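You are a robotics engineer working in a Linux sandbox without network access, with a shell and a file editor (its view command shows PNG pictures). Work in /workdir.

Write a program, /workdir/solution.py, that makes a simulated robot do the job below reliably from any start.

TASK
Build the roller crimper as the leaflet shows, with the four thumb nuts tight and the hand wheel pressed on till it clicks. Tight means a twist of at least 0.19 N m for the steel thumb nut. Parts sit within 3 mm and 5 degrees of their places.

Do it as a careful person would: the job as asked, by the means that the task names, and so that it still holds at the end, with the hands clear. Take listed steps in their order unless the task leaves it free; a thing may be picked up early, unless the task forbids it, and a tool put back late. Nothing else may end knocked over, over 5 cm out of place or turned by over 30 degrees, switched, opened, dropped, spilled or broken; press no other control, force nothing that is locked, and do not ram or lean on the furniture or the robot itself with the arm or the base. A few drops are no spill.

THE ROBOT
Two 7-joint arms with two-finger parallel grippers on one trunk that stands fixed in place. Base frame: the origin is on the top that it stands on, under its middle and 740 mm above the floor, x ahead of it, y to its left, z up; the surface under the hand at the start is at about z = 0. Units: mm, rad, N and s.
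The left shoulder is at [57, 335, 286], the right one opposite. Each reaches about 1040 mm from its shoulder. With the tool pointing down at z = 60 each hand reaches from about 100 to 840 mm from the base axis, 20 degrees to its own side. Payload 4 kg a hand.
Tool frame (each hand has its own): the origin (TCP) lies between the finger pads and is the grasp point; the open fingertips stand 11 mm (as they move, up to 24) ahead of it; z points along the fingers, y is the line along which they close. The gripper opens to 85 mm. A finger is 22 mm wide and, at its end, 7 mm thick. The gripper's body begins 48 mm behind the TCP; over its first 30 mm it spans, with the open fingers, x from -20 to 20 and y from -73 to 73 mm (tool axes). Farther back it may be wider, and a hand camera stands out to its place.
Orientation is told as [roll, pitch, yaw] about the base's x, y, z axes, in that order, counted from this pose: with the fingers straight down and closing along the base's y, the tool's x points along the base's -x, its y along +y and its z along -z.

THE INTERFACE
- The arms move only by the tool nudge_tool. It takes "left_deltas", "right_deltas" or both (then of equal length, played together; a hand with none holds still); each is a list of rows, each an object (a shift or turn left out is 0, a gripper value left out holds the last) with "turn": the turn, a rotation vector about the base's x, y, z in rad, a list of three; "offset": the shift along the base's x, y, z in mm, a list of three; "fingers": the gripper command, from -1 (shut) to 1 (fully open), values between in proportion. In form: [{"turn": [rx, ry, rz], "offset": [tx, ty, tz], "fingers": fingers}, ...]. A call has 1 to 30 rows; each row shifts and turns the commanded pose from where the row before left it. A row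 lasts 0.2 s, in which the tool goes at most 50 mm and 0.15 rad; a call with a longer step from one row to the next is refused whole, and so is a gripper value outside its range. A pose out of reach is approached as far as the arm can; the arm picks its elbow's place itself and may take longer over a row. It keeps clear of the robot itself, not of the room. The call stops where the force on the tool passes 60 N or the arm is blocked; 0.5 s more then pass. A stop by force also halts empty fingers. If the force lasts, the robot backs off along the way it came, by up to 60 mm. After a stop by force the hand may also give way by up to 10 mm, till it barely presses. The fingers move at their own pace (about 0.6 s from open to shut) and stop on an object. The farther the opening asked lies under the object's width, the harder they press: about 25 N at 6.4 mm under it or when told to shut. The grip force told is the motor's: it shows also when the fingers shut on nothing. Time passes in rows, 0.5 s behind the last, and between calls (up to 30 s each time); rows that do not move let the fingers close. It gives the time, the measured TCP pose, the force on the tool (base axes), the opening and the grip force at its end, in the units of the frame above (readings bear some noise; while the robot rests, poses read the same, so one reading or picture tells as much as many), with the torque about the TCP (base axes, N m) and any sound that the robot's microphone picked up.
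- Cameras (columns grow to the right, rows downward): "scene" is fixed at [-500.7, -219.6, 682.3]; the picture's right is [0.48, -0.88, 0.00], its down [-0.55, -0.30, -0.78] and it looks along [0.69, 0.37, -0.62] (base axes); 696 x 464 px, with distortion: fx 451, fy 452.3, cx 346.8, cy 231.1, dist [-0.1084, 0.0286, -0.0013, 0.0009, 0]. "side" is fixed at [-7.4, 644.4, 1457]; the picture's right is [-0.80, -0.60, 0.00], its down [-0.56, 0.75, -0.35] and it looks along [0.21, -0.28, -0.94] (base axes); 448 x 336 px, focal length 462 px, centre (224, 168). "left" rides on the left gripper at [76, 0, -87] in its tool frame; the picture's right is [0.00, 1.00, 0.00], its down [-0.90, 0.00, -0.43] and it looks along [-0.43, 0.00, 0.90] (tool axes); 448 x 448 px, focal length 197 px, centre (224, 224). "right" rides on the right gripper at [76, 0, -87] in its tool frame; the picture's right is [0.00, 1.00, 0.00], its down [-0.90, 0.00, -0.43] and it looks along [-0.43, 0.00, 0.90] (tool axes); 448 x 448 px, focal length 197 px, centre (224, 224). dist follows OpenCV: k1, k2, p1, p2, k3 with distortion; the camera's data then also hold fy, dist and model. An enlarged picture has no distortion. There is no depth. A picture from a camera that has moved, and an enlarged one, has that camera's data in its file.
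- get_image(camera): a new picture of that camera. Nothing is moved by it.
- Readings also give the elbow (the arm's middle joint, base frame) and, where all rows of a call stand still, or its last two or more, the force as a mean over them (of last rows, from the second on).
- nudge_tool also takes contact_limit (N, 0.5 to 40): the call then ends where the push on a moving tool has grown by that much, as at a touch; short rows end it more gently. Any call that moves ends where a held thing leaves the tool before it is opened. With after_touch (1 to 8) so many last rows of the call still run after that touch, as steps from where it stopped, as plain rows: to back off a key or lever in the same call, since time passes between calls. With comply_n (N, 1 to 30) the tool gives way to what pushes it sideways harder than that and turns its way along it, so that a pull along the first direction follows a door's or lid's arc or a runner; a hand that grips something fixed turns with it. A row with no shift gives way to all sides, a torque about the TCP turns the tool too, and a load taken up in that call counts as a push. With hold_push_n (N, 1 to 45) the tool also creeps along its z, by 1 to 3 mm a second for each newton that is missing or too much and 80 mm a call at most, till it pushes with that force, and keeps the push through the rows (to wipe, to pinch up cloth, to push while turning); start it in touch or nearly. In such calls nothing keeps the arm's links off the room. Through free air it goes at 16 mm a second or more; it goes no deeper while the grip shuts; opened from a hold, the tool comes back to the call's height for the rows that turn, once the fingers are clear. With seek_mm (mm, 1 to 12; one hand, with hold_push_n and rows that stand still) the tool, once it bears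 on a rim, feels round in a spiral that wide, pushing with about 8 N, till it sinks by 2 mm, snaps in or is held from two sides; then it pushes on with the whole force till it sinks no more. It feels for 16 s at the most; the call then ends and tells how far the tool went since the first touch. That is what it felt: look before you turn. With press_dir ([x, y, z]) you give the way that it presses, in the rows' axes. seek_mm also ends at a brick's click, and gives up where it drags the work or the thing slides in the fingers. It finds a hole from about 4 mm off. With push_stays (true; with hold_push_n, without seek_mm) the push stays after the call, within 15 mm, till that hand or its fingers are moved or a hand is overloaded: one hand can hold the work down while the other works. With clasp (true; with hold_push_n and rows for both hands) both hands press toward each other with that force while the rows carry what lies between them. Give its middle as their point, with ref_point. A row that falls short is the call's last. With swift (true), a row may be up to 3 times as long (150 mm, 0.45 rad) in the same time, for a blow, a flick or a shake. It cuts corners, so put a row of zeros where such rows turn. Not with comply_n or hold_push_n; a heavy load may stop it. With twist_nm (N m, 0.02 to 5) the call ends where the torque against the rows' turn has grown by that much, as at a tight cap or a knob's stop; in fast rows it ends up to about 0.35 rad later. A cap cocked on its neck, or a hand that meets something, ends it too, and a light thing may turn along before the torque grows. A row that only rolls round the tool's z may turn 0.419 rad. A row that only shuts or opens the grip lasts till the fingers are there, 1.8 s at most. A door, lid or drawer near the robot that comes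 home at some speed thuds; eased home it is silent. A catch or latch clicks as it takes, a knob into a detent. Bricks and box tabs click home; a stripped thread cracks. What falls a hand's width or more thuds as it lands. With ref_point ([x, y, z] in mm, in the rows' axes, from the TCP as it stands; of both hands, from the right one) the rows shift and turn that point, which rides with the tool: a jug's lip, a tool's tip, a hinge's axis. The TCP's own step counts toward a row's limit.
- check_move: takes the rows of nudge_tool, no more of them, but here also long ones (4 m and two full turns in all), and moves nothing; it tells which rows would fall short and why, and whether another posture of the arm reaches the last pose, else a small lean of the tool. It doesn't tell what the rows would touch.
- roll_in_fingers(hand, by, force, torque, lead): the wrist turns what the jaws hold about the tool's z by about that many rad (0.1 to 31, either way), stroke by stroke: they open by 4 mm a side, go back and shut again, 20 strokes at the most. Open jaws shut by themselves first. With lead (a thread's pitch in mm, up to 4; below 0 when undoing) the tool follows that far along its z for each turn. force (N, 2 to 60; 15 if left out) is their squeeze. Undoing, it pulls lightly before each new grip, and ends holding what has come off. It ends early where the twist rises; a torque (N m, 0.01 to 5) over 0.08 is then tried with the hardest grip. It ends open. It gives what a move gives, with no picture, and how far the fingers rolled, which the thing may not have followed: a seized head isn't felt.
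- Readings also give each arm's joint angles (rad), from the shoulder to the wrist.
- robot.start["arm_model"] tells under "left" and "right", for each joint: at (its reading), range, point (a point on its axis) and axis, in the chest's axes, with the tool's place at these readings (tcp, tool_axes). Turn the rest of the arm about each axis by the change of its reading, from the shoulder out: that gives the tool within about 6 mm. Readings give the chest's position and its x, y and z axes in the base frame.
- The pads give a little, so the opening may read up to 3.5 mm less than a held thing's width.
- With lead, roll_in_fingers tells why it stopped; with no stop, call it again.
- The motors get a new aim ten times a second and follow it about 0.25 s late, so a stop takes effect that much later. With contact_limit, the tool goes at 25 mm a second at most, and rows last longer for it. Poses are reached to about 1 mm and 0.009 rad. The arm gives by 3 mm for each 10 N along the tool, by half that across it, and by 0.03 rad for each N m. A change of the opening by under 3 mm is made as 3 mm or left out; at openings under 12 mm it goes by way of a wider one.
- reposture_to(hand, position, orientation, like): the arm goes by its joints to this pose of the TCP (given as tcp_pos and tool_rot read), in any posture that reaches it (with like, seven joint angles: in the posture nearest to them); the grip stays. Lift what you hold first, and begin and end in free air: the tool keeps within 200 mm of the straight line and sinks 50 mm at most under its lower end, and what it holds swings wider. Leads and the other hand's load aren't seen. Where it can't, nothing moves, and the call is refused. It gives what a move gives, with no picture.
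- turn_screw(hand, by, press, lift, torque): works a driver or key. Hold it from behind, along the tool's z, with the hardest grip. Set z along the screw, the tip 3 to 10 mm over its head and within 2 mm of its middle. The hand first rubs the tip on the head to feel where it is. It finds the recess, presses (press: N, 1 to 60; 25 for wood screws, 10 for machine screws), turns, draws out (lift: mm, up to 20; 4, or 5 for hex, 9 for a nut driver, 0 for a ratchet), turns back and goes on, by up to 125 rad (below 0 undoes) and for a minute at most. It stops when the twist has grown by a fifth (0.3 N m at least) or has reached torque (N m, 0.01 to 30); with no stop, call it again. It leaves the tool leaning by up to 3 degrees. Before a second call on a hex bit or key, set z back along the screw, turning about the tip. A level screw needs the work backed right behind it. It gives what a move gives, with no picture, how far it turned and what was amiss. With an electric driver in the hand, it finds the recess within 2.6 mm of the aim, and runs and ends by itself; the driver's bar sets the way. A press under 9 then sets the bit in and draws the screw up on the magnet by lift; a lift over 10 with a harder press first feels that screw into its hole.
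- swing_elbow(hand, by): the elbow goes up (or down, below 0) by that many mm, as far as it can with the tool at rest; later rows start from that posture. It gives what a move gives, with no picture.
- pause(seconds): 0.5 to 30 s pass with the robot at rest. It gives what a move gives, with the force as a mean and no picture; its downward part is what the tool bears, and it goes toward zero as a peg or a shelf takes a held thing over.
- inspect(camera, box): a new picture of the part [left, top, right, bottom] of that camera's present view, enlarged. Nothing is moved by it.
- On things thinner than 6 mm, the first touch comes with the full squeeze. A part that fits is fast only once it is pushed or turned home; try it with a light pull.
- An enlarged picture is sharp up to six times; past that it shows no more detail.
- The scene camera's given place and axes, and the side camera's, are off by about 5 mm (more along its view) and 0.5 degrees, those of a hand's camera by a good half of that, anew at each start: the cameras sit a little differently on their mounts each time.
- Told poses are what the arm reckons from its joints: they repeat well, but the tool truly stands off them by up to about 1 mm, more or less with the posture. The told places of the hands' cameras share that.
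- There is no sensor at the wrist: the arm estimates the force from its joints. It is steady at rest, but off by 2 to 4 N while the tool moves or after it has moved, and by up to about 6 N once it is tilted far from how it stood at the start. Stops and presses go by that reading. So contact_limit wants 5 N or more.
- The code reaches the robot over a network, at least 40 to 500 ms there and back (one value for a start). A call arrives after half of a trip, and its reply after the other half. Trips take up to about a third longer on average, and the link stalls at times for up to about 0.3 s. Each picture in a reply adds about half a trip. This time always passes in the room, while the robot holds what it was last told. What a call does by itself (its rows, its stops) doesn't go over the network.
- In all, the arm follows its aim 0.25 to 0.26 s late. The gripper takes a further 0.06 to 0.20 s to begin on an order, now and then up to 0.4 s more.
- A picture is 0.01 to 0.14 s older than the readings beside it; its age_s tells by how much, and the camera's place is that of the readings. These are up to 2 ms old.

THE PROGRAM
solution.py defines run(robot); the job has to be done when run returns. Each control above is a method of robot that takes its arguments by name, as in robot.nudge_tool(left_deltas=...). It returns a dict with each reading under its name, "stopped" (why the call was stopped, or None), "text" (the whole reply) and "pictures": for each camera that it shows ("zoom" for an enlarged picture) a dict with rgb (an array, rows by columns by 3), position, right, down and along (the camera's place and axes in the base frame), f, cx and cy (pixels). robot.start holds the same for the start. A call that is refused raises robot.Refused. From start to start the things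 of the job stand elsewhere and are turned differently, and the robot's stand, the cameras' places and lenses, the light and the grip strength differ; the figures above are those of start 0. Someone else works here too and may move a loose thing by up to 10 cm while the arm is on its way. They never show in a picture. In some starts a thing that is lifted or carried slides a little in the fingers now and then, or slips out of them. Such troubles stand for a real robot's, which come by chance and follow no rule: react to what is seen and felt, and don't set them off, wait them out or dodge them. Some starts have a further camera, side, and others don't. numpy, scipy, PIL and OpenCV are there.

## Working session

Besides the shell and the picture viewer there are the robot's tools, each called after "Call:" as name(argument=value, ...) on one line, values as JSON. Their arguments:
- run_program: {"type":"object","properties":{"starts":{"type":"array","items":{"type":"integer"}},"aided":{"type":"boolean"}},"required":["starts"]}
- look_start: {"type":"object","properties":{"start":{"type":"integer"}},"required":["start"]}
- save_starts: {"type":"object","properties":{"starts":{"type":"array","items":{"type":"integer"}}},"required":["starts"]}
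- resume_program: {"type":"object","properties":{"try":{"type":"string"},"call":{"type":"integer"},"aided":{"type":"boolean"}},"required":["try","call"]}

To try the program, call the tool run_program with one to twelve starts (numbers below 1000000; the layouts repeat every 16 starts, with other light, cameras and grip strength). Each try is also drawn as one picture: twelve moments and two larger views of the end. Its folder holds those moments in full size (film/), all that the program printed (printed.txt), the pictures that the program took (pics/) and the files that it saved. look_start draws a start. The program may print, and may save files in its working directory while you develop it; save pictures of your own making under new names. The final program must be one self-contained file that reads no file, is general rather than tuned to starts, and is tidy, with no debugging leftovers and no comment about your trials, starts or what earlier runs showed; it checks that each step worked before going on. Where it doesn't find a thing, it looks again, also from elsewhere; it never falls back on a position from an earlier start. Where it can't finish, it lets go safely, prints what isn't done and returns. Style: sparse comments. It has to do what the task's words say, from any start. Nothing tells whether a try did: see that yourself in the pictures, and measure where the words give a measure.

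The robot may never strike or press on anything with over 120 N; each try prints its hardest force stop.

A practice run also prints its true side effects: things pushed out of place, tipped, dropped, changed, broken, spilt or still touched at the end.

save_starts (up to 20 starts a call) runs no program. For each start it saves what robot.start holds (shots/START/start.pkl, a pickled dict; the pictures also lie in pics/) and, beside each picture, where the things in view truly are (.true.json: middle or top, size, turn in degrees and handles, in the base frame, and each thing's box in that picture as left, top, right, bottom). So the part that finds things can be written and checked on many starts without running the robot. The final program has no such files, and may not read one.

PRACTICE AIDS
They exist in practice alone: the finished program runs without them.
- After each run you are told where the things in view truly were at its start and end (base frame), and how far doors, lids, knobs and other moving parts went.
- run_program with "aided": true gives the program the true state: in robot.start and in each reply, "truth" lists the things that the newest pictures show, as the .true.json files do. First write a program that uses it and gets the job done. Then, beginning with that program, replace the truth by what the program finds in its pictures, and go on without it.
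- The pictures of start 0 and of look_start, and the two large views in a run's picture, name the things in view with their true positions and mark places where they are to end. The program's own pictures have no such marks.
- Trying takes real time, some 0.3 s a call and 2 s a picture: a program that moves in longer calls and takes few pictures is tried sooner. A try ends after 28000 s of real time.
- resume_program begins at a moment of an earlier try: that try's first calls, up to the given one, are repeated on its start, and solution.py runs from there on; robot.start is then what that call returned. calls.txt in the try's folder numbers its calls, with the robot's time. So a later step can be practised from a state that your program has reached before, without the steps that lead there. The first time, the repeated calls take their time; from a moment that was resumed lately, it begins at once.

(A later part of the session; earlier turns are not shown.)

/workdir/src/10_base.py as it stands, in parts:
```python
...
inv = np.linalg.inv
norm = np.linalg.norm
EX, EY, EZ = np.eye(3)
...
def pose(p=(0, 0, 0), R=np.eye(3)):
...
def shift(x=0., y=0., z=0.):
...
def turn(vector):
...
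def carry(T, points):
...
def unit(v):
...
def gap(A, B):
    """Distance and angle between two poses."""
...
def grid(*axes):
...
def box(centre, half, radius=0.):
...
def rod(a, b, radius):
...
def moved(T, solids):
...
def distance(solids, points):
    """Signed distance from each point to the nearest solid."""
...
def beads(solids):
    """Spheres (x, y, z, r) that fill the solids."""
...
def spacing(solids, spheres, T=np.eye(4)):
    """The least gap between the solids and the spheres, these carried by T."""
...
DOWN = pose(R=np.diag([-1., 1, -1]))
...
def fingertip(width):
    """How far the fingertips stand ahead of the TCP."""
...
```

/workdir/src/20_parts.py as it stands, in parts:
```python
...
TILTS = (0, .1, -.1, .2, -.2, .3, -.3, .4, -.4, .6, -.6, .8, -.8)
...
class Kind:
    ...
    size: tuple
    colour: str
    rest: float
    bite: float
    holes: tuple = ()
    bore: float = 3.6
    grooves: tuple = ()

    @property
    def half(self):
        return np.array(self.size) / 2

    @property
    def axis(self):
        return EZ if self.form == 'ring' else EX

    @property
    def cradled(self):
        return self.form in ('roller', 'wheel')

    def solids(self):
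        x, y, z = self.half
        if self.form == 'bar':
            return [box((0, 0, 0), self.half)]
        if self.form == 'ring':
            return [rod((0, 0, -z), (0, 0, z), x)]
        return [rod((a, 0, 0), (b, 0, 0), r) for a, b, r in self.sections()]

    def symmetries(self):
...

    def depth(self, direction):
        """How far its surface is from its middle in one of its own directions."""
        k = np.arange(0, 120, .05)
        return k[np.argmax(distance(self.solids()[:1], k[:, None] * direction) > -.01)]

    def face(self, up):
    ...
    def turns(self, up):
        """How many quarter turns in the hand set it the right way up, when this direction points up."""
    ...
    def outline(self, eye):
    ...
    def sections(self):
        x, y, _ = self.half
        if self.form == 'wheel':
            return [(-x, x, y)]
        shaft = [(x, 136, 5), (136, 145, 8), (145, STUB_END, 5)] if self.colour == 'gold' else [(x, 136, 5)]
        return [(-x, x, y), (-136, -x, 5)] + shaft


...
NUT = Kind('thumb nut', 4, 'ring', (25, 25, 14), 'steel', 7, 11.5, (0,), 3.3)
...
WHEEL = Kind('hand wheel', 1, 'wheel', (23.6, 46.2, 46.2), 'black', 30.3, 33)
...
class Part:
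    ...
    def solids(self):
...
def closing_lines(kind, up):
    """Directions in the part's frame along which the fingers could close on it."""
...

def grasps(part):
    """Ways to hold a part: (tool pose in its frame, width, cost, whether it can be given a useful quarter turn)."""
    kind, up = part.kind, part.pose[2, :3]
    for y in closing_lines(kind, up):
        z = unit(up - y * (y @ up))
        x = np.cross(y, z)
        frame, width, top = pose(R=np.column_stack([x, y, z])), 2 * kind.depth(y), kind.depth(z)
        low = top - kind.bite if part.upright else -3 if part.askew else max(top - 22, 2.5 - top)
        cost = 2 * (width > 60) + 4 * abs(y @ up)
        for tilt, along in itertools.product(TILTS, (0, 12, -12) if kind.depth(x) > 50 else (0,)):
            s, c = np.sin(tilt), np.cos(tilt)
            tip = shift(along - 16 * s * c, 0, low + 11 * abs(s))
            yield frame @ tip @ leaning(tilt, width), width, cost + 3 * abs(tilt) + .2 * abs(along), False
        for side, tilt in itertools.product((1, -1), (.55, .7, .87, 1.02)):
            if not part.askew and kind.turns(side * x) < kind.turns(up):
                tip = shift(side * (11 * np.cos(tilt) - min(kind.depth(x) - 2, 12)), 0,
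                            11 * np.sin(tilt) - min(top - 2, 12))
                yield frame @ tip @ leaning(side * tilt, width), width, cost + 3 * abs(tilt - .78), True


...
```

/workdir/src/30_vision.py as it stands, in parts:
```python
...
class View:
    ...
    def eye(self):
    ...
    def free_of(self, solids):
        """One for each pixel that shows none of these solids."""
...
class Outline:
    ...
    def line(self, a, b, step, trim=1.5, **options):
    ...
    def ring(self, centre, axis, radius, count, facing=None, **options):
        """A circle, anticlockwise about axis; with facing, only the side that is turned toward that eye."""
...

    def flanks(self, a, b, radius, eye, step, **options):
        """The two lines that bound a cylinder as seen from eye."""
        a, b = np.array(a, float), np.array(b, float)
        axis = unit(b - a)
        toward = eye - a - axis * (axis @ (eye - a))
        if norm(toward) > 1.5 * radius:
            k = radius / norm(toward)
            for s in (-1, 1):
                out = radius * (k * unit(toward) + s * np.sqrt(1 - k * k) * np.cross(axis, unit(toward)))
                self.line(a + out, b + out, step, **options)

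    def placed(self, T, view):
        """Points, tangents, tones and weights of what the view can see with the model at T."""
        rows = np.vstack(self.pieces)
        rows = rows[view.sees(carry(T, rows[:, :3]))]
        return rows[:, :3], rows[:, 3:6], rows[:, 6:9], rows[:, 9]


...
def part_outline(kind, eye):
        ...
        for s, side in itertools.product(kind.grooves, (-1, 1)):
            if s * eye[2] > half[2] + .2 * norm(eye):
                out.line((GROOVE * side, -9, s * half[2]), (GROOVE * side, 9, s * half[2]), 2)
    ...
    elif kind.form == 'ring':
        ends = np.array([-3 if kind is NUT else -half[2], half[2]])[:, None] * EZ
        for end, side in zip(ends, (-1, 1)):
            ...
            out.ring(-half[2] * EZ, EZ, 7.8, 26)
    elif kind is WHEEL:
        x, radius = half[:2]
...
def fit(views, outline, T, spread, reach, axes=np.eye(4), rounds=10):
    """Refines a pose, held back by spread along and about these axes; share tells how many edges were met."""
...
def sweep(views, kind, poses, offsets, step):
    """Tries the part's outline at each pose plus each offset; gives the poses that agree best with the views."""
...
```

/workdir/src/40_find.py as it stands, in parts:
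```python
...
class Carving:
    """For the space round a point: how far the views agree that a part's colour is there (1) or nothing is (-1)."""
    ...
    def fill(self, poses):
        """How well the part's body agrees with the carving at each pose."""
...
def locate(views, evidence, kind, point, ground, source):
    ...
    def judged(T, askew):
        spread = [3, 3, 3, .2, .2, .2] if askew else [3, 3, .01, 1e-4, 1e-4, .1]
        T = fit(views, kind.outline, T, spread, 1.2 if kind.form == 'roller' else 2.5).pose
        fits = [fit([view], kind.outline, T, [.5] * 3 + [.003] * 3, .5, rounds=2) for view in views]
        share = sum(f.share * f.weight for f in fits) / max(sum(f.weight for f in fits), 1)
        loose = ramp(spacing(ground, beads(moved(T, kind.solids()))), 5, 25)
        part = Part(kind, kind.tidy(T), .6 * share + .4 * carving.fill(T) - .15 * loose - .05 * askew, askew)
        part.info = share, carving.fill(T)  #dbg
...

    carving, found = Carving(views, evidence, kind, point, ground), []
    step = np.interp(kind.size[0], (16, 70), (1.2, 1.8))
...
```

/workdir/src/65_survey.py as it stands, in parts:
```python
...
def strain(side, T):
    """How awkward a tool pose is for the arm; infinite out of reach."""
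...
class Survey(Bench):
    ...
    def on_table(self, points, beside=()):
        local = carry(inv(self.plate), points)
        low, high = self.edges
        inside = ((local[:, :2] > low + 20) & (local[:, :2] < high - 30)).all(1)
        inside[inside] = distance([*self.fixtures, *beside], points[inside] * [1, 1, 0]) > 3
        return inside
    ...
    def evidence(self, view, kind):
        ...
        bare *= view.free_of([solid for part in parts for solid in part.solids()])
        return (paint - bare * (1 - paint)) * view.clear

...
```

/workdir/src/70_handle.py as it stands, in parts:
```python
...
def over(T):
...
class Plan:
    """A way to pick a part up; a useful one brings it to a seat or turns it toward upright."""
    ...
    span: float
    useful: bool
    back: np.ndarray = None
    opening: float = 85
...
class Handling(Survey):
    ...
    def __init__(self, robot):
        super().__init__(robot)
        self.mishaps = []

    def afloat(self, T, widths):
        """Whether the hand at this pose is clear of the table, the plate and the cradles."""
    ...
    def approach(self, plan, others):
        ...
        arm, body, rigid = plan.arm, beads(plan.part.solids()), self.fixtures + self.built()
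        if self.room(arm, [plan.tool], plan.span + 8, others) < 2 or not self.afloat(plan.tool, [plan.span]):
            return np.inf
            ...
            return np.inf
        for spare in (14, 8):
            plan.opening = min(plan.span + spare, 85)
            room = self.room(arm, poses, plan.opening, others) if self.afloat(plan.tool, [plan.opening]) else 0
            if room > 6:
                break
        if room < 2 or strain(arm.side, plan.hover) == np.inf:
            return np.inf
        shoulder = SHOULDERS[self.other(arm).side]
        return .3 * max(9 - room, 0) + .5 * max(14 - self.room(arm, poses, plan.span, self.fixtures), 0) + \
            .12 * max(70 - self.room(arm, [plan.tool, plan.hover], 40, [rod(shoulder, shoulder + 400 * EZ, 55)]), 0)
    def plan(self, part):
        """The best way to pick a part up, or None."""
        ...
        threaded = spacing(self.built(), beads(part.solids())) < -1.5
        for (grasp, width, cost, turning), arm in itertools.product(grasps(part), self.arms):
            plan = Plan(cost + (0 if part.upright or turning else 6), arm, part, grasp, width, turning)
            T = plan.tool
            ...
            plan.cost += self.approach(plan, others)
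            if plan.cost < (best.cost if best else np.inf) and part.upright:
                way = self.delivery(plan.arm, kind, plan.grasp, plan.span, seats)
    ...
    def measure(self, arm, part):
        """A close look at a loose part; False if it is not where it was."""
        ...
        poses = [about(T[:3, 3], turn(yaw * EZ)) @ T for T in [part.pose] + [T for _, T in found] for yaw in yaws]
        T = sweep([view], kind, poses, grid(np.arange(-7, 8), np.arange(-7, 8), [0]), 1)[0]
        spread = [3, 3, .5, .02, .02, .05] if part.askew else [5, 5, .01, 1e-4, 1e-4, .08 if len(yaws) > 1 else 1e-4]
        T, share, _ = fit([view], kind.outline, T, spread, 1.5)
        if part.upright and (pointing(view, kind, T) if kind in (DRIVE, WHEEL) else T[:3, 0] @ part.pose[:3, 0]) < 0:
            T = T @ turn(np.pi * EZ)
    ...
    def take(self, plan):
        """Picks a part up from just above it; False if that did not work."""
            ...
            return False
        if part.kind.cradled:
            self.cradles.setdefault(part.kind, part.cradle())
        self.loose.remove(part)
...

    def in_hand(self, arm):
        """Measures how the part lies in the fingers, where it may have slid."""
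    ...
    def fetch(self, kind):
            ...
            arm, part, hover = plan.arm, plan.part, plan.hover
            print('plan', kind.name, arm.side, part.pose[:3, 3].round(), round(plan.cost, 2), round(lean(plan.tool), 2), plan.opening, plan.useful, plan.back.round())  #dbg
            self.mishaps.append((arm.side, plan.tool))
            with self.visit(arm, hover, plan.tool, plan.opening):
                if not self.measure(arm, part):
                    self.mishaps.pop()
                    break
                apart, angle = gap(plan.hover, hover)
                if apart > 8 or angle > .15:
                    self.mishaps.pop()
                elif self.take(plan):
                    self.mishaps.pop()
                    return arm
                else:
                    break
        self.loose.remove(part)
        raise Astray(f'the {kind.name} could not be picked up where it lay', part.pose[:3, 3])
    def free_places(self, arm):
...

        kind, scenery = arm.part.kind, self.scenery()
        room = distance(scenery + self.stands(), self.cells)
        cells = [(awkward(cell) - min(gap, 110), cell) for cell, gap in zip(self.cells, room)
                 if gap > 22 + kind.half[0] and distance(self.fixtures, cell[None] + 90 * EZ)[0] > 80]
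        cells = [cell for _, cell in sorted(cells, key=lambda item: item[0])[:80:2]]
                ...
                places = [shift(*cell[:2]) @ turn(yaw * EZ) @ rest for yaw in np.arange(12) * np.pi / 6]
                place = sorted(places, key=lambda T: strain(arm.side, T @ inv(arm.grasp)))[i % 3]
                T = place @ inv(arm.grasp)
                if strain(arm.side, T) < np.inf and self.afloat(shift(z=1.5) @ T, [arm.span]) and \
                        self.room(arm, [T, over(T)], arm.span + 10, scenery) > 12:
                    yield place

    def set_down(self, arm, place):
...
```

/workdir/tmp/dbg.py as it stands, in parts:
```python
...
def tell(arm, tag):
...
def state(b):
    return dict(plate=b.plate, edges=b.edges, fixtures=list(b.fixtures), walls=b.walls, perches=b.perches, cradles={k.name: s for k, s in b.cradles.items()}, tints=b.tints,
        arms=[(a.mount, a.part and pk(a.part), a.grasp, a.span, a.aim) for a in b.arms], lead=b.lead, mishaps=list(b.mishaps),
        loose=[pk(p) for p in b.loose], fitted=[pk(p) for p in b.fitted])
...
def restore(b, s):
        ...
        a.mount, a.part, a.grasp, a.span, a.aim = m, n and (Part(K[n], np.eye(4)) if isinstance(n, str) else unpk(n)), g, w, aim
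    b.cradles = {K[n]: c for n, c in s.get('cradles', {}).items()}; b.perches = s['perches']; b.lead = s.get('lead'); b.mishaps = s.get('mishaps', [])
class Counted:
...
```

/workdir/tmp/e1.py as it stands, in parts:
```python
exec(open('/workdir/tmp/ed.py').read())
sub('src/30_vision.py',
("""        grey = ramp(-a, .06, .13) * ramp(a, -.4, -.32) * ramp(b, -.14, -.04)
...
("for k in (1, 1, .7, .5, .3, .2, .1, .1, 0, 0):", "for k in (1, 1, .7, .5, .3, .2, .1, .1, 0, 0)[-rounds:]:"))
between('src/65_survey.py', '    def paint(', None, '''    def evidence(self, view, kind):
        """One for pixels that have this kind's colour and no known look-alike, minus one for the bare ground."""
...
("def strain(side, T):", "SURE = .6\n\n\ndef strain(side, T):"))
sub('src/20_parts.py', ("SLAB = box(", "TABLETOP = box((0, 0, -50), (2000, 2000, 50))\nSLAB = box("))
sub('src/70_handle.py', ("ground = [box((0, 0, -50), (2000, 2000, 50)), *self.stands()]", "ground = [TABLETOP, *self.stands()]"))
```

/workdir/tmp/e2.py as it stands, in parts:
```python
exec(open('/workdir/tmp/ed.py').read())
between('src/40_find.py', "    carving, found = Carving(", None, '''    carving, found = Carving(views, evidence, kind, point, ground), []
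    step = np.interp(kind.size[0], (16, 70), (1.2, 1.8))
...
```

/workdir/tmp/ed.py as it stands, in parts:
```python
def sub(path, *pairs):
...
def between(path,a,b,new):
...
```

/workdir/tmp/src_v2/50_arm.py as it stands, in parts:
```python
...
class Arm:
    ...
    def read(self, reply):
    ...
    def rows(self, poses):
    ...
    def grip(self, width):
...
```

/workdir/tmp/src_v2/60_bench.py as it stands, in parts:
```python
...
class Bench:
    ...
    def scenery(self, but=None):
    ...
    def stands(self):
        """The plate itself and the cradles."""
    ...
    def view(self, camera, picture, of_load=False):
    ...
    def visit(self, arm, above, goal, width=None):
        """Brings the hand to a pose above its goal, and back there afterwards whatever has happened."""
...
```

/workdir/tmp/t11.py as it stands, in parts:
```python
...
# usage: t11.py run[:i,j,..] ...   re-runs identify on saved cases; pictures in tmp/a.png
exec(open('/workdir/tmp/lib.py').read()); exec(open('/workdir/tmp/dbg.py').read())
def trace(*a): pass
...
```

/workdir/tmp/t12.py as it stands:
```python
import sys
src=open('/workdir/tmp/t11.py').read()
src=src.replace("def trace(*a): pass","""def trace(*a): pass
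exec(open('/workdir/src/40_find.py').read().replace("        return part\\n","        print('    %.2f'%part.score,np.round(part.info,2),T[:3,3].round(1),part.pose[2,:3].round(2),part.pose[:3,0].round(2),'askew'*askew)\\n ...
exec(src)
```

```bash
cd /workdir; cat > tmp/e3.py <<'EOF'
exec(open('/workdir/tmp/ed.py').read())
sub('src/20_parts.py',
("""        if self.form == 'ring':
            return [rod((0, 0, -z), (0, 0, z), x)]
        return [rod((a, 0, 0), (b, 0, 0), r) for a, b, r in self.sections()]
""", """        return [rod(a * self.axis, b * self.axis, r) for a, b, r in self.sections()]
"""),
("""        x, y, z = self.half
        if self.form == 'bar':
            return [box""", """        if self.form == 'bar':
            return [box"""),
("""    def depth(self, direction):
        \"\"\"How far its surface is from its middle in one of its own directions.\"\"\"
        k = np.arange(0, 120, .05)
        return k[np.argmax(distance(self.solids()[:1], k[:, None] * direction) > -.01)]
""", """    def depth(self, direction, start=0.):
        \"\"\"How far its surface is from its middle, or from start, in one of its own directions.\"\"\"
        k = np.arange(0, 120, .1)
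        return k[np.argmax(distance(self.solids(), start + k[:, None] * direction) > -.01)]
"""),
("""        x, y, _ = self.half
        if self.form == 'wheel':
            return [(-x, x, y)]
""", """        \"\"\"The cylinders of a round part as (from, to, radius), the main one first.\"\"\"
        x, y, z = self.half
        if self is NUT:
            return [(-3.4, z, y), (-z, 0, 7.8)]
        if self.form != 'roller':
            return [(-x, x, y)]
"""))
between('src/20_parts.py', 'def grasps(part):', None, '''PADS = grid((-10, -7, -3.5, 0, 3.5, 7, 10), (-.5, .5), np.arange(-33, -2, 3))


def pinches(kind, tip, width):
    """Whether both pads bear on the part, with the fingertips at this pose in its frame."""
    gaps = distance(kind.solids(), carry(tip, PADS * [1, width, 1])).reshape(7, 2, -1)
    return gaps.min() > -1 and (gaps[1:-1].min((0, 2)) < .5).all()


def grasps(part):
    """Ways to hold a part: (tool pose in its frame, width, cost, whether it serves to lift, turn or drag it)."""
    kind, up = part.kind, part.pose[2, :3]
    for y in closing_lines(kind, up):
        z = unit(up - y * (y @ up))
        x = np.cross(y, z)
        frame, options = pose(R=np.column_stack([x, y, z])), []
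        long = kind.size[0] > 60 and abs(x[0]) > .5
        end = kind.half[0] + (13 if kind.form == 'roller' else -12)
        for along in [0, 6, -6, 12, -12] + [24, -24] * long + [end, -end] * (long and end > 40):
            centre = along * (EX if long else x)
            width, top = 2 * kind.depth(y, centre * long), kind.depth(z, centre * long)
            low = -3 if part.askew else max(top - (kind.bite if part.upright else 22), 2.5 - top)
            for tilt, level in itertools.product(TILTS, {low, max(low, -3), max(low, top - 7)}):
                s, c = np.sin(tilt), np.cos(tilt)
                tip = pose(centre) @ frame @ shift(-16 * s * c, 0, level + 11 * abs(s))
                cost = 3 * abs(tilt) + .25 * (level - low) + min(abs(along) * (.2 if long else .4), 15)
                options.append((tip, tilt, width, cost, 'drag' if abs(along) > 40 else 'lift'))
        for tilt in (.82, .97, 1.12, -.45, -.6, -.75):
            side, s, c = np.sign(tilt), np.sin(abs(tilt)), np.cos(tilt)
            if not part.askew and kind.turns(side * x) < kind.turns(up):
                tip = shift(side * (11 * c - min(kind.depth(x) - 2, 12)), 0, 11 * s - min(kind.depth(z) - 2, 12))
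                options.append((frame @ tip, tilt, 2 * kind.depth(y), 3 * min(abs(tilt - .97), abs(tilt + .6)), 'turn'))
        for tip, tilt, width, cost, use in options:
            tip = tip @ DOWN @ turn(tilt * EY)
            if pinches(kind, tip, width):
                yield tip @ shift(z=-fingertip(width)), width, cost + 2 * (width > 60) + 4 * abs(y @ up), use
''')
between('src/30_vision.py', "        ends = np.array([-3 if kind is NUT", "    elif kind is WHEEL:", '''        for i, (a, b, radius) in enumerate(kind.sections()):
            ends = np.array([a, kind.sections()[0][0] if i else b])[:, None] * EZ
            if not i or eye[2] < .1 * norm(eye):
                out.flanks(*ends, radius, eye, 2, .7, weight=.6)
                for end, side in zip(ends, (-1, 1)):
                    face = side * (eye - end)[2] > .1 * norm(eye)
                    out.ring(end, EZ, radius, 40 - 16 * i, None if face else eye, weight=1. if face else .4)
''')
sub('src/30_vision.py', ("def flanks(self, a, b, radius, eye, step, **options):", "def flanks(self, a, b, radius, eye, *spread, **options):"),
("self.line(a + out, b + out, step, **options)", "self.line(a + out, b + out, *spread, **options)"),
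("""    def placed(self, T, view):""", """    @property
    def weight(self):
        return sum(rows[:, 9].sum() for rows in self.pieces)

    def placed(self, T, view):"""))
sub('src/40_find.py', ("""        share = sum(f.share * f.weight for f in fits) / max(sum(f.weight for f in fits), 1)
""", """        enough = .7 * sum(kind.outline(carry(inv(T), view.eye)).weight for view in views)
        share = .3 + sum((f.share - .3) * f.weight for f in fits) / max(sum(f.weight for f in fits), enough)
"""), (".6 * share + .4 * carving.fill(T)", "(1 - trust) * share + trust * carving.fill(T)"),
("    carving, found = Carving(", "    trust = .4 if kind.form == 'roller' else .15 if kind is NUT else .25\n    carving, found = Carving("))
sub('src/65_survey.py', ("        return (paint - bare * (1 - paint)) * view.clear", """        low, high = self.edges
        beyond = view.free_of(moved(self.plate, [box((*(low + high) / 2, 10), (*(high - low) / 2 - 15, 10))]))
        return (paint - bare * (1 - paint)) * view.clear * (1 - beyond)"""))
sub('src/70_handle.py',
("""    useful: bool
""", """    use: str
    useful: bool = False
"""),
("""for (grasp, width, cost, turning), arm in""", """for (grasp, width, cost, use), arm in"""),
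("""Plan(cost + (0 if part.upright or turning else 6), arm, part, grasp, width, turning)""", """Plan(cost + 6 * (not part.upright and use != 'turn'), arm, part, grasp, width, use, use == 'turn')"""),
("""if plan.cost < (best.cost if best else np.inf) and part.upright:""", """if plan.cost < (best.cost if best else np.inf) and part.upright and plan.use == 'lift':"""),
("for spare in (14, 8):", "for spare in (22, 14, 8, 4):"),
("if self.room(arm, [plan.tool], plan.span + 8, others) < 2 or", "if self.room(arm, [plan.tool], plan.span + 4, others) < 1 or"),
("""            if room > 6:
                break
        if room < 2 or""", """            if room > spare / 2:
                break
        if room < 1 or"""),
("return .3 * max(9 - room, 0) +", "return .3 * max(16 - room - spare / 2, 0) +"),
("""        T = sweep([view], kind, poses, grid(np.arange(-7, 8), np.arange(-7, 8), [0]), 1)[0]
""", """        T = sweep([view], kind, poses, grid(np.arange(-7, 8), np.arange(-7, 8), [0]), 1)[0]
"""),
("""        T, share, _ = fit([view], kind.outline, T, spread, 1.5)
        if part.upright and""", """        swept, kept = (fit([view], kind.outline, start, spread, 1.5) for start in (T, part.pose))
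        T, share, _ = kept if part.score == 1 and not part.upright and kept.share > swept.share - .15 else swept
        if part.upright and"""),
("""        if part.kind.cradled:
            self.cradles.setdefault""", """        if plan.use == 'drag':
            self.drag(plan)
            return False
        if part.kind.cradled:
            self.cradles.setdefault"""),
("""    def in_hand(self, arm):""", """    def drag(self, plan):
        \"\"\"Pulls a hemmed-in part, gripped by its end, toward the open.\"\"\"
        def gain(way):
            room = self.room(arm, [shift(*k * way) @ arm.aim for k in (.5, 1)], plan.opening, others)
            return spacing(others + self.stands()[1:], body, shift(*way)) - 100 * (room < 0) - .1 * abs(way @ axis)

        arm, others, axis = plan.arm, self.scenery(but=plan.part), plan.part.pose[:3, 0]
        body = beads(plan.part.solids())
        way = max((carry(turn(a * EZ), (40, 0, 4)) for a in np.arange(16) * np.pi / 8), key=gain)
        arm.line(shift(*way) @ arm.aim, 4, contact_limit=20)
        tell(arm, f'dragged {way}')  #dbg
        arm.grip(plan.opening)
        plan.part.pose = shift(*way) @ plan.part.pose

    def in_hand(self, arm):"""),
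("""            self.mishaps.append((arm.side, plan.tool))
            with self.visit(arm, hover, plan.tool, plan.opening):
                if not self.measure(arm, part):
                    self.mishaps.pop()
                    break
                apart, angle = gap(plan.hover, hover)
                if apart > 8 or angle > .15:
                    self.mishaps.pop()
                elif self.take(plan):
                    self.mishaps.pop()
                    return arm
                else:
                    break
""", """            self.tried.append((arm.side, plan.tool))
            with self.visit(arm, hover, plan.tool, plan.opening):
                if not self.measure(arm, part):
                    break
                apart, angle = gap(plan.hover, hover)
                if apart < 8 and angle < .15:
                    if self.take(plan):
                        return arm
                    break
            self.tried.pop()
"""),
("self.mishaps", "self.tried"),
("plan.opening, plan.useful, plan.back.round())", "plan.opening, plan.use, plan.useful, plan.grasp[:3, 3].round())"),
("""                 if gap > 22 + kind.half[0] and distance""", """                 if gap > 40 + kind.half[0] / 2 and distance"""),
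("""                place = sorted(places, key=lambda T: strain(arm.side, T @ inv(arm.grasp)))[i % 3]
                T = place @ inv(arm.grasp)
                if strain(arm.side, T) < np.inf and self.afloat(shift(z=1.5) @ T, [arm.span]) and \\
                        self.room(arm, [T, over(T)], arm.span + 10, scenery) > 12:
                    yield place
""", """                places = [T for T in places if spacing(scenery + self.stands(), body, T) > 25]
                for place in sorted(places, key=lambda T: strain(arm.side, T @ inv(arm.grasp)))[i % 3:][:1]:
                    T = place @ inv(arm.grasp)
                    if strain(arm.side, T) < np.inf and self.afloat(shift(z=1.5) @ T, [arm.span]) and \\
                            self.room(arm, [T, over(T)], arm.span + 10, scenery) > 12:
                        yield place
"""),
("""        kind, scenery = arm.part.kind, self.scenery()
        room =""", """        kind, scenery, body = arm.part.kind, self.scenery(), beads(arm.part.kind.solids())
        room ="""))
sub('tmp/dbg.py', ("mishaps=list(b.mishaps)", "mishaps=list(b.tried)"), ("b.mishaps = ", "b.tried = "))
EOF
python3 tmp/e3.py; W=268 python3 tmp/t11.py 026_start9:6,7,9,17,18,19,29,31,32,33,38,15,37 026_start4:25,23,38,17,28 | cut -c1-130; cat tmp/sim.py
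```

```text
026_start9 6 thumb nu 0.35 [0.36 0.25] [384.6   4.   22.5] [-1.  0. -0.]   ('old 0.31', array([425.,  44.,  63.])) 5s
026_start9 7 thumb nu 0.65 [0.68 0.47] [280.2 115.4  12.5] [-1. -0. -0.]   ('old 0.02', array([221., 101.,  18.])) 3s
026_start9 9 thumb nu 0.63 [0.68 0.38] [280.  114.9  12.5] [-1. -0.  0.]   ('old 0.64', array([280., 115.,  12.])) 3s
026_start9 17 thumb nu 0.65 [0.82 0.02] [335.8 -38.8   6.4] [ 0.   -0.01  1.  ] askew  ('old 0.86', array([336., -39.,   6.])) 5s
026_start9 18 thumb nu 0.69 [0.79 0.44] [196.1   5.    6.1] [ 0.04 -0.02  1.  ] askew  ('old 0.93', array([196.,   5.,   6.])) 2s
026_start9 19 thumb nu 0.83 [0.95 0.49] [196.9   5.3   6.5] [0.   0.02 1.  ] askew  ('old 0.95', array([197.,   5.,   6.])) 3s
026_start9 29 thumb nu 0.61 [0.71 0.4 ] [280.  115.4  11.6] [-1.    0.    0.02] askew  ('old 0.67', array([280., 115.,  12.])) 3s
026_start9 31 thumb nu 0.72 [0.77 0.44] [280.  115.6  12.5] [1. 0. 0.]   ('old 0.69', array([282., 115.,  14.])) 5s
026_start9 32 thumb nu 0.27 [ 0.32 -0.01] [186.1   4.5  12.5] [-1.  0.  0.]   ('old 0.59', array([189.,   4.,  12.])) 2s
026_start9 33 thumb nu 0.65 [0.66 0.61] [188.5   3.2  12.5] [1. 0. 0.]   ('old 0.58', array([189.,   4.,  12.])) 2s
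026_start9 38 thumb nu 0.65 [0.75 0.11] [188.7   3.8  12.5] [-1. -0. -0.]   ('old 0.74', array([189.,   4.,  12.])) 5s
026_start9 15 thumb nu 0.21 [0.26 0.28] [-46.9  51.4   8.9] [ 0.71 -0.08  0.7 ] askew  ('old 0.21', array([-30.,  99.,  21.])) 5s
026_start9 37 thumb nu 0.27 [0.37 0.  ] [368.   86.1  93.4] [ 0.97  0.02 -0.25] askew  ('old 0.11', array([336.,  74.,  -7.])) 4s
026_start4 25 lower be 0.82 [0.99 0.31] [236.8 -13.5  13. ] [-0. -0.  1.]   ('old 0.99', array([237., -14.,  13.])) 2s
026_start4 23 lower be 0.79 [0.97 0.45] [459.9  54.2  19.3] [-0.19  0.02  0.98] askew  ('old 0.97', array([460.,  54.,  19.])) 2s
026_start4 38 double b 0.42 [0.42 0.63] [342.8 168.3  42.6] [-0.86  0.5   0.11] askew  ('old 0.53', array([339., 173.,  37.])) 2s
026_start4 17 lower be 0.49 [0.47 0.53] [462.7  55.1  23. ] [ 0. -0.  1.]   ('old 0.22', array([367.,  73., 100.])) 2s
026_start4 28 double b 0.47 [0.48 0.64] [342.9 164.8  44.1] [-0.83 -0.49  0.28] askew  ('old 0.45', array([350., 147.,  84.])) 2s
"""offline kinematic stand-in: python3 tmp/sim.py SEED start..."""
exec(open('/workdir/tmp/lib.py').read())
import os, io, contextlib
def tell(*a): pass
def trace(*a): pass
def mark(*a): pass
class Fake:
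    Refused = ValueError
    def __init__(s, i):
        s.start = start(i); s.T = {}; s.w = {k: 85. for k in SHOULDERS}; s.t = 0; s.worst = {}; s.job = None; s.bad = []
        for k in SHOULDERS: s.T[k] = Arm(s, k).pose
    def reply(s):
        r = dict(stopped=None, text='', time_s=s.t)
        for k, T in s.T.items():
            q = joints(k, T); q = np.zeros(7) if q is None else q
            r.update({k+'_tcp_pos': T[:3,3], k+'_tool_rot': Rotation.from_matrix((T@DOWN)[:3,:3]).as_euler('xyz'), k+'_joint angles': q*JOINT_SIGNS[k], k+'_elbow': chain(k,q)[0], k+'_grip_width': s.w[k], k+'_wrist_force': [0,0,0]})
        return r
    def reposture_to(s, hand, position, orientation, like):
        s.T[hand] = pose(position, Rotation.from_euler('xyz', orientation).as_matrix()) @ DOWN; return s.reply()
    def nudge_tool(s, left_deltas=None, right_deltas=None, **o):
        k = 'left' if left_deltas else 'right'; j = s.job; arm = j.arms[k == 'right']; qs = []
        for r in left_deltas or right_deltas:
            if arm.part and 'contact_limit' in o and min(hull_points(q)[:,2].min() for q in moved(s.T[k], arm.load())) < .5: return dict(s.reply(), stopped='touch')
            assert norm(r['offset']) <= 50 and norm(r['turn']) <= .15
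            s.T[k] = pose(s.T[k][:3,3] + r['offset'], turn(r['turn'])[:3,:3] @ s.T[k][:3,:3]); s.t += .2
            if 'fingers' in r:
                s.w[k] = (r['fingers'] + 1) * 42.5
                if s.w[k] == 0:
                    p = min(j.loose, key=lambda p: gap(p.pose, s.T[k])[0]); s.w[k] = 2 * p.kind.depth(s.T[k][:3,1] @ p.pose[:3,:3])
            q = joints(k, s.T[k])
            if not j.perches['right']: continue
            if not in_reach(q): s.bad.append(('reach', k, s.T[k][:3,3].round().tolist()))
            else: qs.append(q)
        if qs:
            for name, obs in (('other', j.other(arm).solids()), ('fix', j.fixtures[:11] + j.walls)):
                c = clearance(k, qs, beads(gripper(s.w[k])), obs); s.worst[name] = min(s.worst.get(name, 999), round(c))
                if c < 16 and name == 'other' and os.environ.get('V'): print(k, round(c), len(qs), [f.name for f in __import__('traceback').extract_stack()[-8:-2]], s.T[k][:3,3].round(), j.other(arm).pose[:3,3].round(), qs[-1].round(1), j.other(arm).q.round(1), file=sys.stderr)
        return s.reply()
class SimJob(Job):
    def measure(s, arm, part): return True
    def in_hand(s, arm): return True
    def seen_seated(s, arm, part): return True
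    def sight_plate(s, arm): return s.plate
    def hunt(s, *a, **k): raise Lost('x')
    def insert(s, arm, target, height): arm.line(target @ inv(arm.grasp))
    def press_on(s, arm, target): arm.line(target @ inv(arm.grasp))
    def tighten(s, arm, target, rise): arm.line(facing(arm.side, arm.pose[:3,3], -1.3)); arm.line(facing(arm.side, arm.pose[:3,3], 1.4))
def world(i, seed):
    r = Fake(i); b = r.job = SimJob(r); f = f'/workdir/tmp/cache{i}.pkl'
    views = b.get_bearings()
    if not os.path.exists(f):
        for v in views: b.note(v)
        pickle.dump([(p.kind.name, p.pose, p.score) for p in b.loose], open(f, 'wb'))
    seen = [Part(KN[n], T, c) for n, T, c in pickle.load(open(f, 'rb'))]
    b.loose = true_parts(i); rng = np.random.default_rng(seed)
    for p in b.loose:
        if p.kind is DRIVE: p.pose = p.pose @ turn(np.pi * EZ * (p.pose[:3,0] @ b.plate[:3,0] < 0))
    def free(p): return b.on_table(p.pose[None,:3,3])[0] and (distance(b.scenery(but=p) + b.stands()[:1], beads(p.solids())[:,:3]) - beads(p.solids())[:,3]).min() > 14 and max(norm(p.pose[:2,3]),0) < 800
    for p in sorted(seen, key=lambda p: -p.score):
        if p.score > .5 and sum(q.kind is p.kind for q in b.loose) < p.kind.count and free(p): b.loose.append(p)
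    for kind in KINDS:
        while sum(q.kind is kind for q in b.loose) < kind.count:
            p = Part(kind, b.plate @ shift(rng.uniform(-100, 520), rng.uniform(-330, 150), kind.rest) @ turn(rng.uniform(0, 6.3) * EZ))
            if free(p): b.loose.append(p)
    if seed:
        for p in b.loose:
            old = p.pose
            for _ in range(20):
                a = rng.uniform(0, 6.3); p.pose = shift(*rng.uniform(20, 100) * np.array([np.cos(a), np.sin(a)])) @ old @ turn(rng.normal(0, .5) * EZ)
                if free(p) and rng.random() < .5: break
                p.pose = old
    return r, b
if __name__ == '__main__':
  for i in map(int, sys.argv[2:]):
    t0 = time.time(); r, b = world(i, int(sys.argv[1])); out = io.StringIO(); res = 'ok'
    with contextlib.redirect_stdout(out):
        try: [b.step(k) for k in SEATS]; b.finish()
        except Trouble as e: res = 'FAIL ' + str(e)
    lines = out.getvalue().split('\n')
    print(i, res, 'time', round(time.time() - t0), 'robot', round(r.t), r.worst, r.bad[:2], 'relays', sum('pass on' in l for l in lines), 'tilts', [l.split(']')[1].split()[1] for l in lines if l.startswith('plan') and l.split(']')[1].split()[1] != '0.0'], flush=True)
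    shown = set()
    for a, l in zip(lines, lines[1:]):
        if 'Trying' in l and l not in shown: shown.add(l); print('     ', a, '|', l)
```

```bash
cd /workdir; sed -i 's/\[3, 3, .01, 1e-4, 1e-4, .1\]/[3, 3, .15, 1e-4, 1e-4, .1]/' src/40_find.py; W=440 python3 tmp/t12.py 026_start9:32,17 | cut -c1-130 | head -70
```

```text
  rough [189.8   0.7  15.3] [-0.95 -0.11 -0.29] [-0.29  0.89 -0.34] 0.61
    0.23 [ 0.38 -0.27] [193.    2.2  10.4] [-0.73  0.01 -0.68] [-0.63  0.25 -0.73] askew
    0.26 [ 0.42 -0.31] [193.    3.8  10. ] [-0.69 -0.04 -0.72] [-0.72  0.   -0.69] askew
    0.25 [ 0.35 -0.01] [187.7   4.1  16.8] [-1.    0.   -0.01] [ 0.01 -0.   -1.  ] askew
    0.24 [ 0.35 -0.14] [185.9   5.3  22.8] [-1. -0.  0.] [-0.  0. -1.] 
    0.28 [0.32 0.05] [187.5   5.2  12.5] [-1. -0.  0.] [ 0.  0. -1.] 
    0.22 [ 0.3 -0. ] [185.9   4.2  22.8] [-1.  0.  0.] [ 0.  0. -1.] 
  rough [187.3   5.7  19.9] [ 0.25 -0.29 -0.92] [-0.92  0.28  0.26] 0.57
    0.17 [0.25 0.09] [188.9   7.   16.8] [-0.77  0.02 -0.63] [-0.64  0.   -0.77] askew
    0.22 [ 0.39 -0.09] [186.1   5.1  23. ] [-1.   -0.    0.01] [-0.01  0.   -1.  ] askew
    0.19 [0.26 0.12] [188.    8.3  14.9] [-0.76  0.    0.65] [-0.64 -0.12 -0.76] askew
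    0.25 [ 0.36 -0.11] [186.    5.2  22.8] [-1. -0.  0.] [-0.  0. -1.] 
    0.15 [ 0.23 -0.06] [182.6   6.6  22.7] [-1. -0.  0.] [ 0.  0. -1.] 
    0.28 [ 0.33 -0.01] [186.1   4.2  12.7] [-1. -0.  0.] [-0.  0. -1.] 
    0.29 [0.34 0.  ] [186.1   4.4  12.9] [-1. -0.  0.] [-0.  0. -1.] 
    0.26 [0.29 0.06] [186.   4.  13.] [-1. -0. -0.] [-0.  0. -1.] 
    0.26 [0.29 0.06] [186.   4.  13.] [ 1.  0. -0.] [ 0. -0.  1.] 
    0.29 [0.34 0.  ] [186.1   4.4  12.9] [1. 0. 0.] [ 0. -0.  1.] 
026_start9 32 thumb nu 0.29 [0.34 0.  ] [186.1   4.4  12.9] [1. 0. 0.]   ('old 0.59', array([189.,   4.,  12.])) 2s
  rough [336.2 -36.5  15.4] [-0.87 -0.45  0.22] [ 0.22 -0.38 -0.9 ] 0.07
    0.40 [ 0.53 -0.  ] [332.1 -36.4  11.3] [-0.84 -0.01  0.55] [ 0.45 -0.31 -0.84] askew
    0.63 [0.8  0.02] [335.8 -38.8   6.5] [-0.02 -0.    1.  ] [ 1.   -0.   -0.02] askew
    0.37 [ 0.49 -0.  ] [331.8 -36.8   9.7] [-0.77  0.06  0.64] [ 0.6  -0.23 -0.77] askew
    0.69 [0.81 0.02] [336.  -38.7   6.6] [-0. -0.  1.] [ 1. -0. -0.] 
    0.27 [ 0.32 -0.02] [335.9 -39.7   7.3] [ 0. -0. -1.] [-1.  0.  0.] 
    0.24 [ 0.29 -0.  ] [336.2 -33.4  16.9] [-0.  0.  1.] [ 1.  0. -0.] 
  rough [336.1 -39.3   9.6] [-0.84  0.49 -0.22] [-0.22  0.38  0.9 ] 0.07
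    0.63 [0.8  0.02] [335.8 -38.8   6.5] [-0.01 -0.01  1.  ] [ 1.   -0.   -0.01] askew
    0.65 [0.82 0.02] [335.8 -38.8   6.5] [-0.01  0.01  1.  ] [ 0.63  0.78 -0.01] askew
    0.66 [0.83 0.02] [335.9 -38.9   6.4] [-0.01  0.01  1.  ] [-0.22  0.98 -0.01] askew
    0.69 [0.81 0.02] [336.  -38.7   6.6] [-0. -0.  1.] [ 1. -0. -0.] 
    0.27 [ 0.32 -0.02] [335.9 -39.7   7.3] [ 0. -0. -1.] [-1.  0.  0.] 
    0.21 [ 0.29 -0.19] [340.3 -42.2  17. ] [ 0. -0.  1.] [1. 0. 0.] 
  rough [335.8 -33.1  22.8] [-0.99 -0.11  0.1 ] [ 0.1  -0.53 -0.84] 0.07
    0.28 [ 0.41 -0.02] [335.1 -37.8  18. ] [-0.85 -0.09  0.51] [ 0.33 -0.41 -0.85] askew
    0.32 [ 0.44 -0.01] [334.  -37.6  16. ] [-0.86 -0.    0.51] [ 0.42 -0.29 -0.86] askew
    0.15 [ 0.29 -0.02] [338.3 -37.3  21.5] [-0.86 -0.04  0.5 ] [ 0.18 -0.47 -0.86] askew
    0.23 [0.27 0.  ] [336.  -33.5  16.9] [-0.  0.  1.] [ 1.  0. -0.] 
    0.13 [0.15 0.03] [336.1 -35.2  17. ] [-0. -0. -1.] [-1. -0. -0.] 
    0.24 [0.29 0.  ] [331.5 -34.9  12.5] [-1. -0.  0.] [ 0. -0. -1.] 
  rough [328.3 -33.3  13.6] [ 0.1   0.75 -0.65] [-0.65  0.65 -0.39] 0.0
    0.28 [ 0.39 -0.03] [332.8 -36.1   8. ] [-0.67 -0.02  0.74] [ 0.55 -0.5  -0.67] askew
    0.45 [ 0.58 -0.  ] [331.8 -36.2  10.4] [-0.83 -0.01  0.56] [ 0.46 -0.31 -0.83] askew
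    0.27 [ 0.38 -0.  ] [332.2 -37.3   8.1] [-0.61 -0.01  0.79] [ 0.74 -0.29 -0.61] askew
    0.22 [ 0.26 -0.  ] [331.4 -35.   12.4] [-1. -0.  0.] [ 0. -0. -1.] 
    0.23 [ 0.27 -0.  ] [330.9 -36.1  12.6] [-1. -0.  0.] [ 0. -0. -1.] 
    0.26 [ 0.3 -0. ] [332.4 -34.1  12.6] [-1. -0.  0.] [ 0. -0. -1.] 
    0.69 [0.81 0.02] [335.9 -38.8   6.5] [-0. -0.  1.] [ 1. -0. -0.] 
    0.30 [ 0.36 -0.03] [336.  -38.7   6. ] [-0.  0. -1.] [ 1. -0. -0.] 
    0.30 [ 0.36 -0.03] [336.  -38.7   6. ] [ 0. -0. -1.] [-1.  0.  0.] 
    0.69 [0.81 0.02] [335.9 -38.8   6.5] [0. 0. 1.] [-1.  0.  0.] 
026_start9 17 thumb nu 0.69 [0.81 0.02] [335.9 -38.8   6.5] [-0. -0.  1.]   ('old 0.86', array([336., -39.,   6.])) 5s
```

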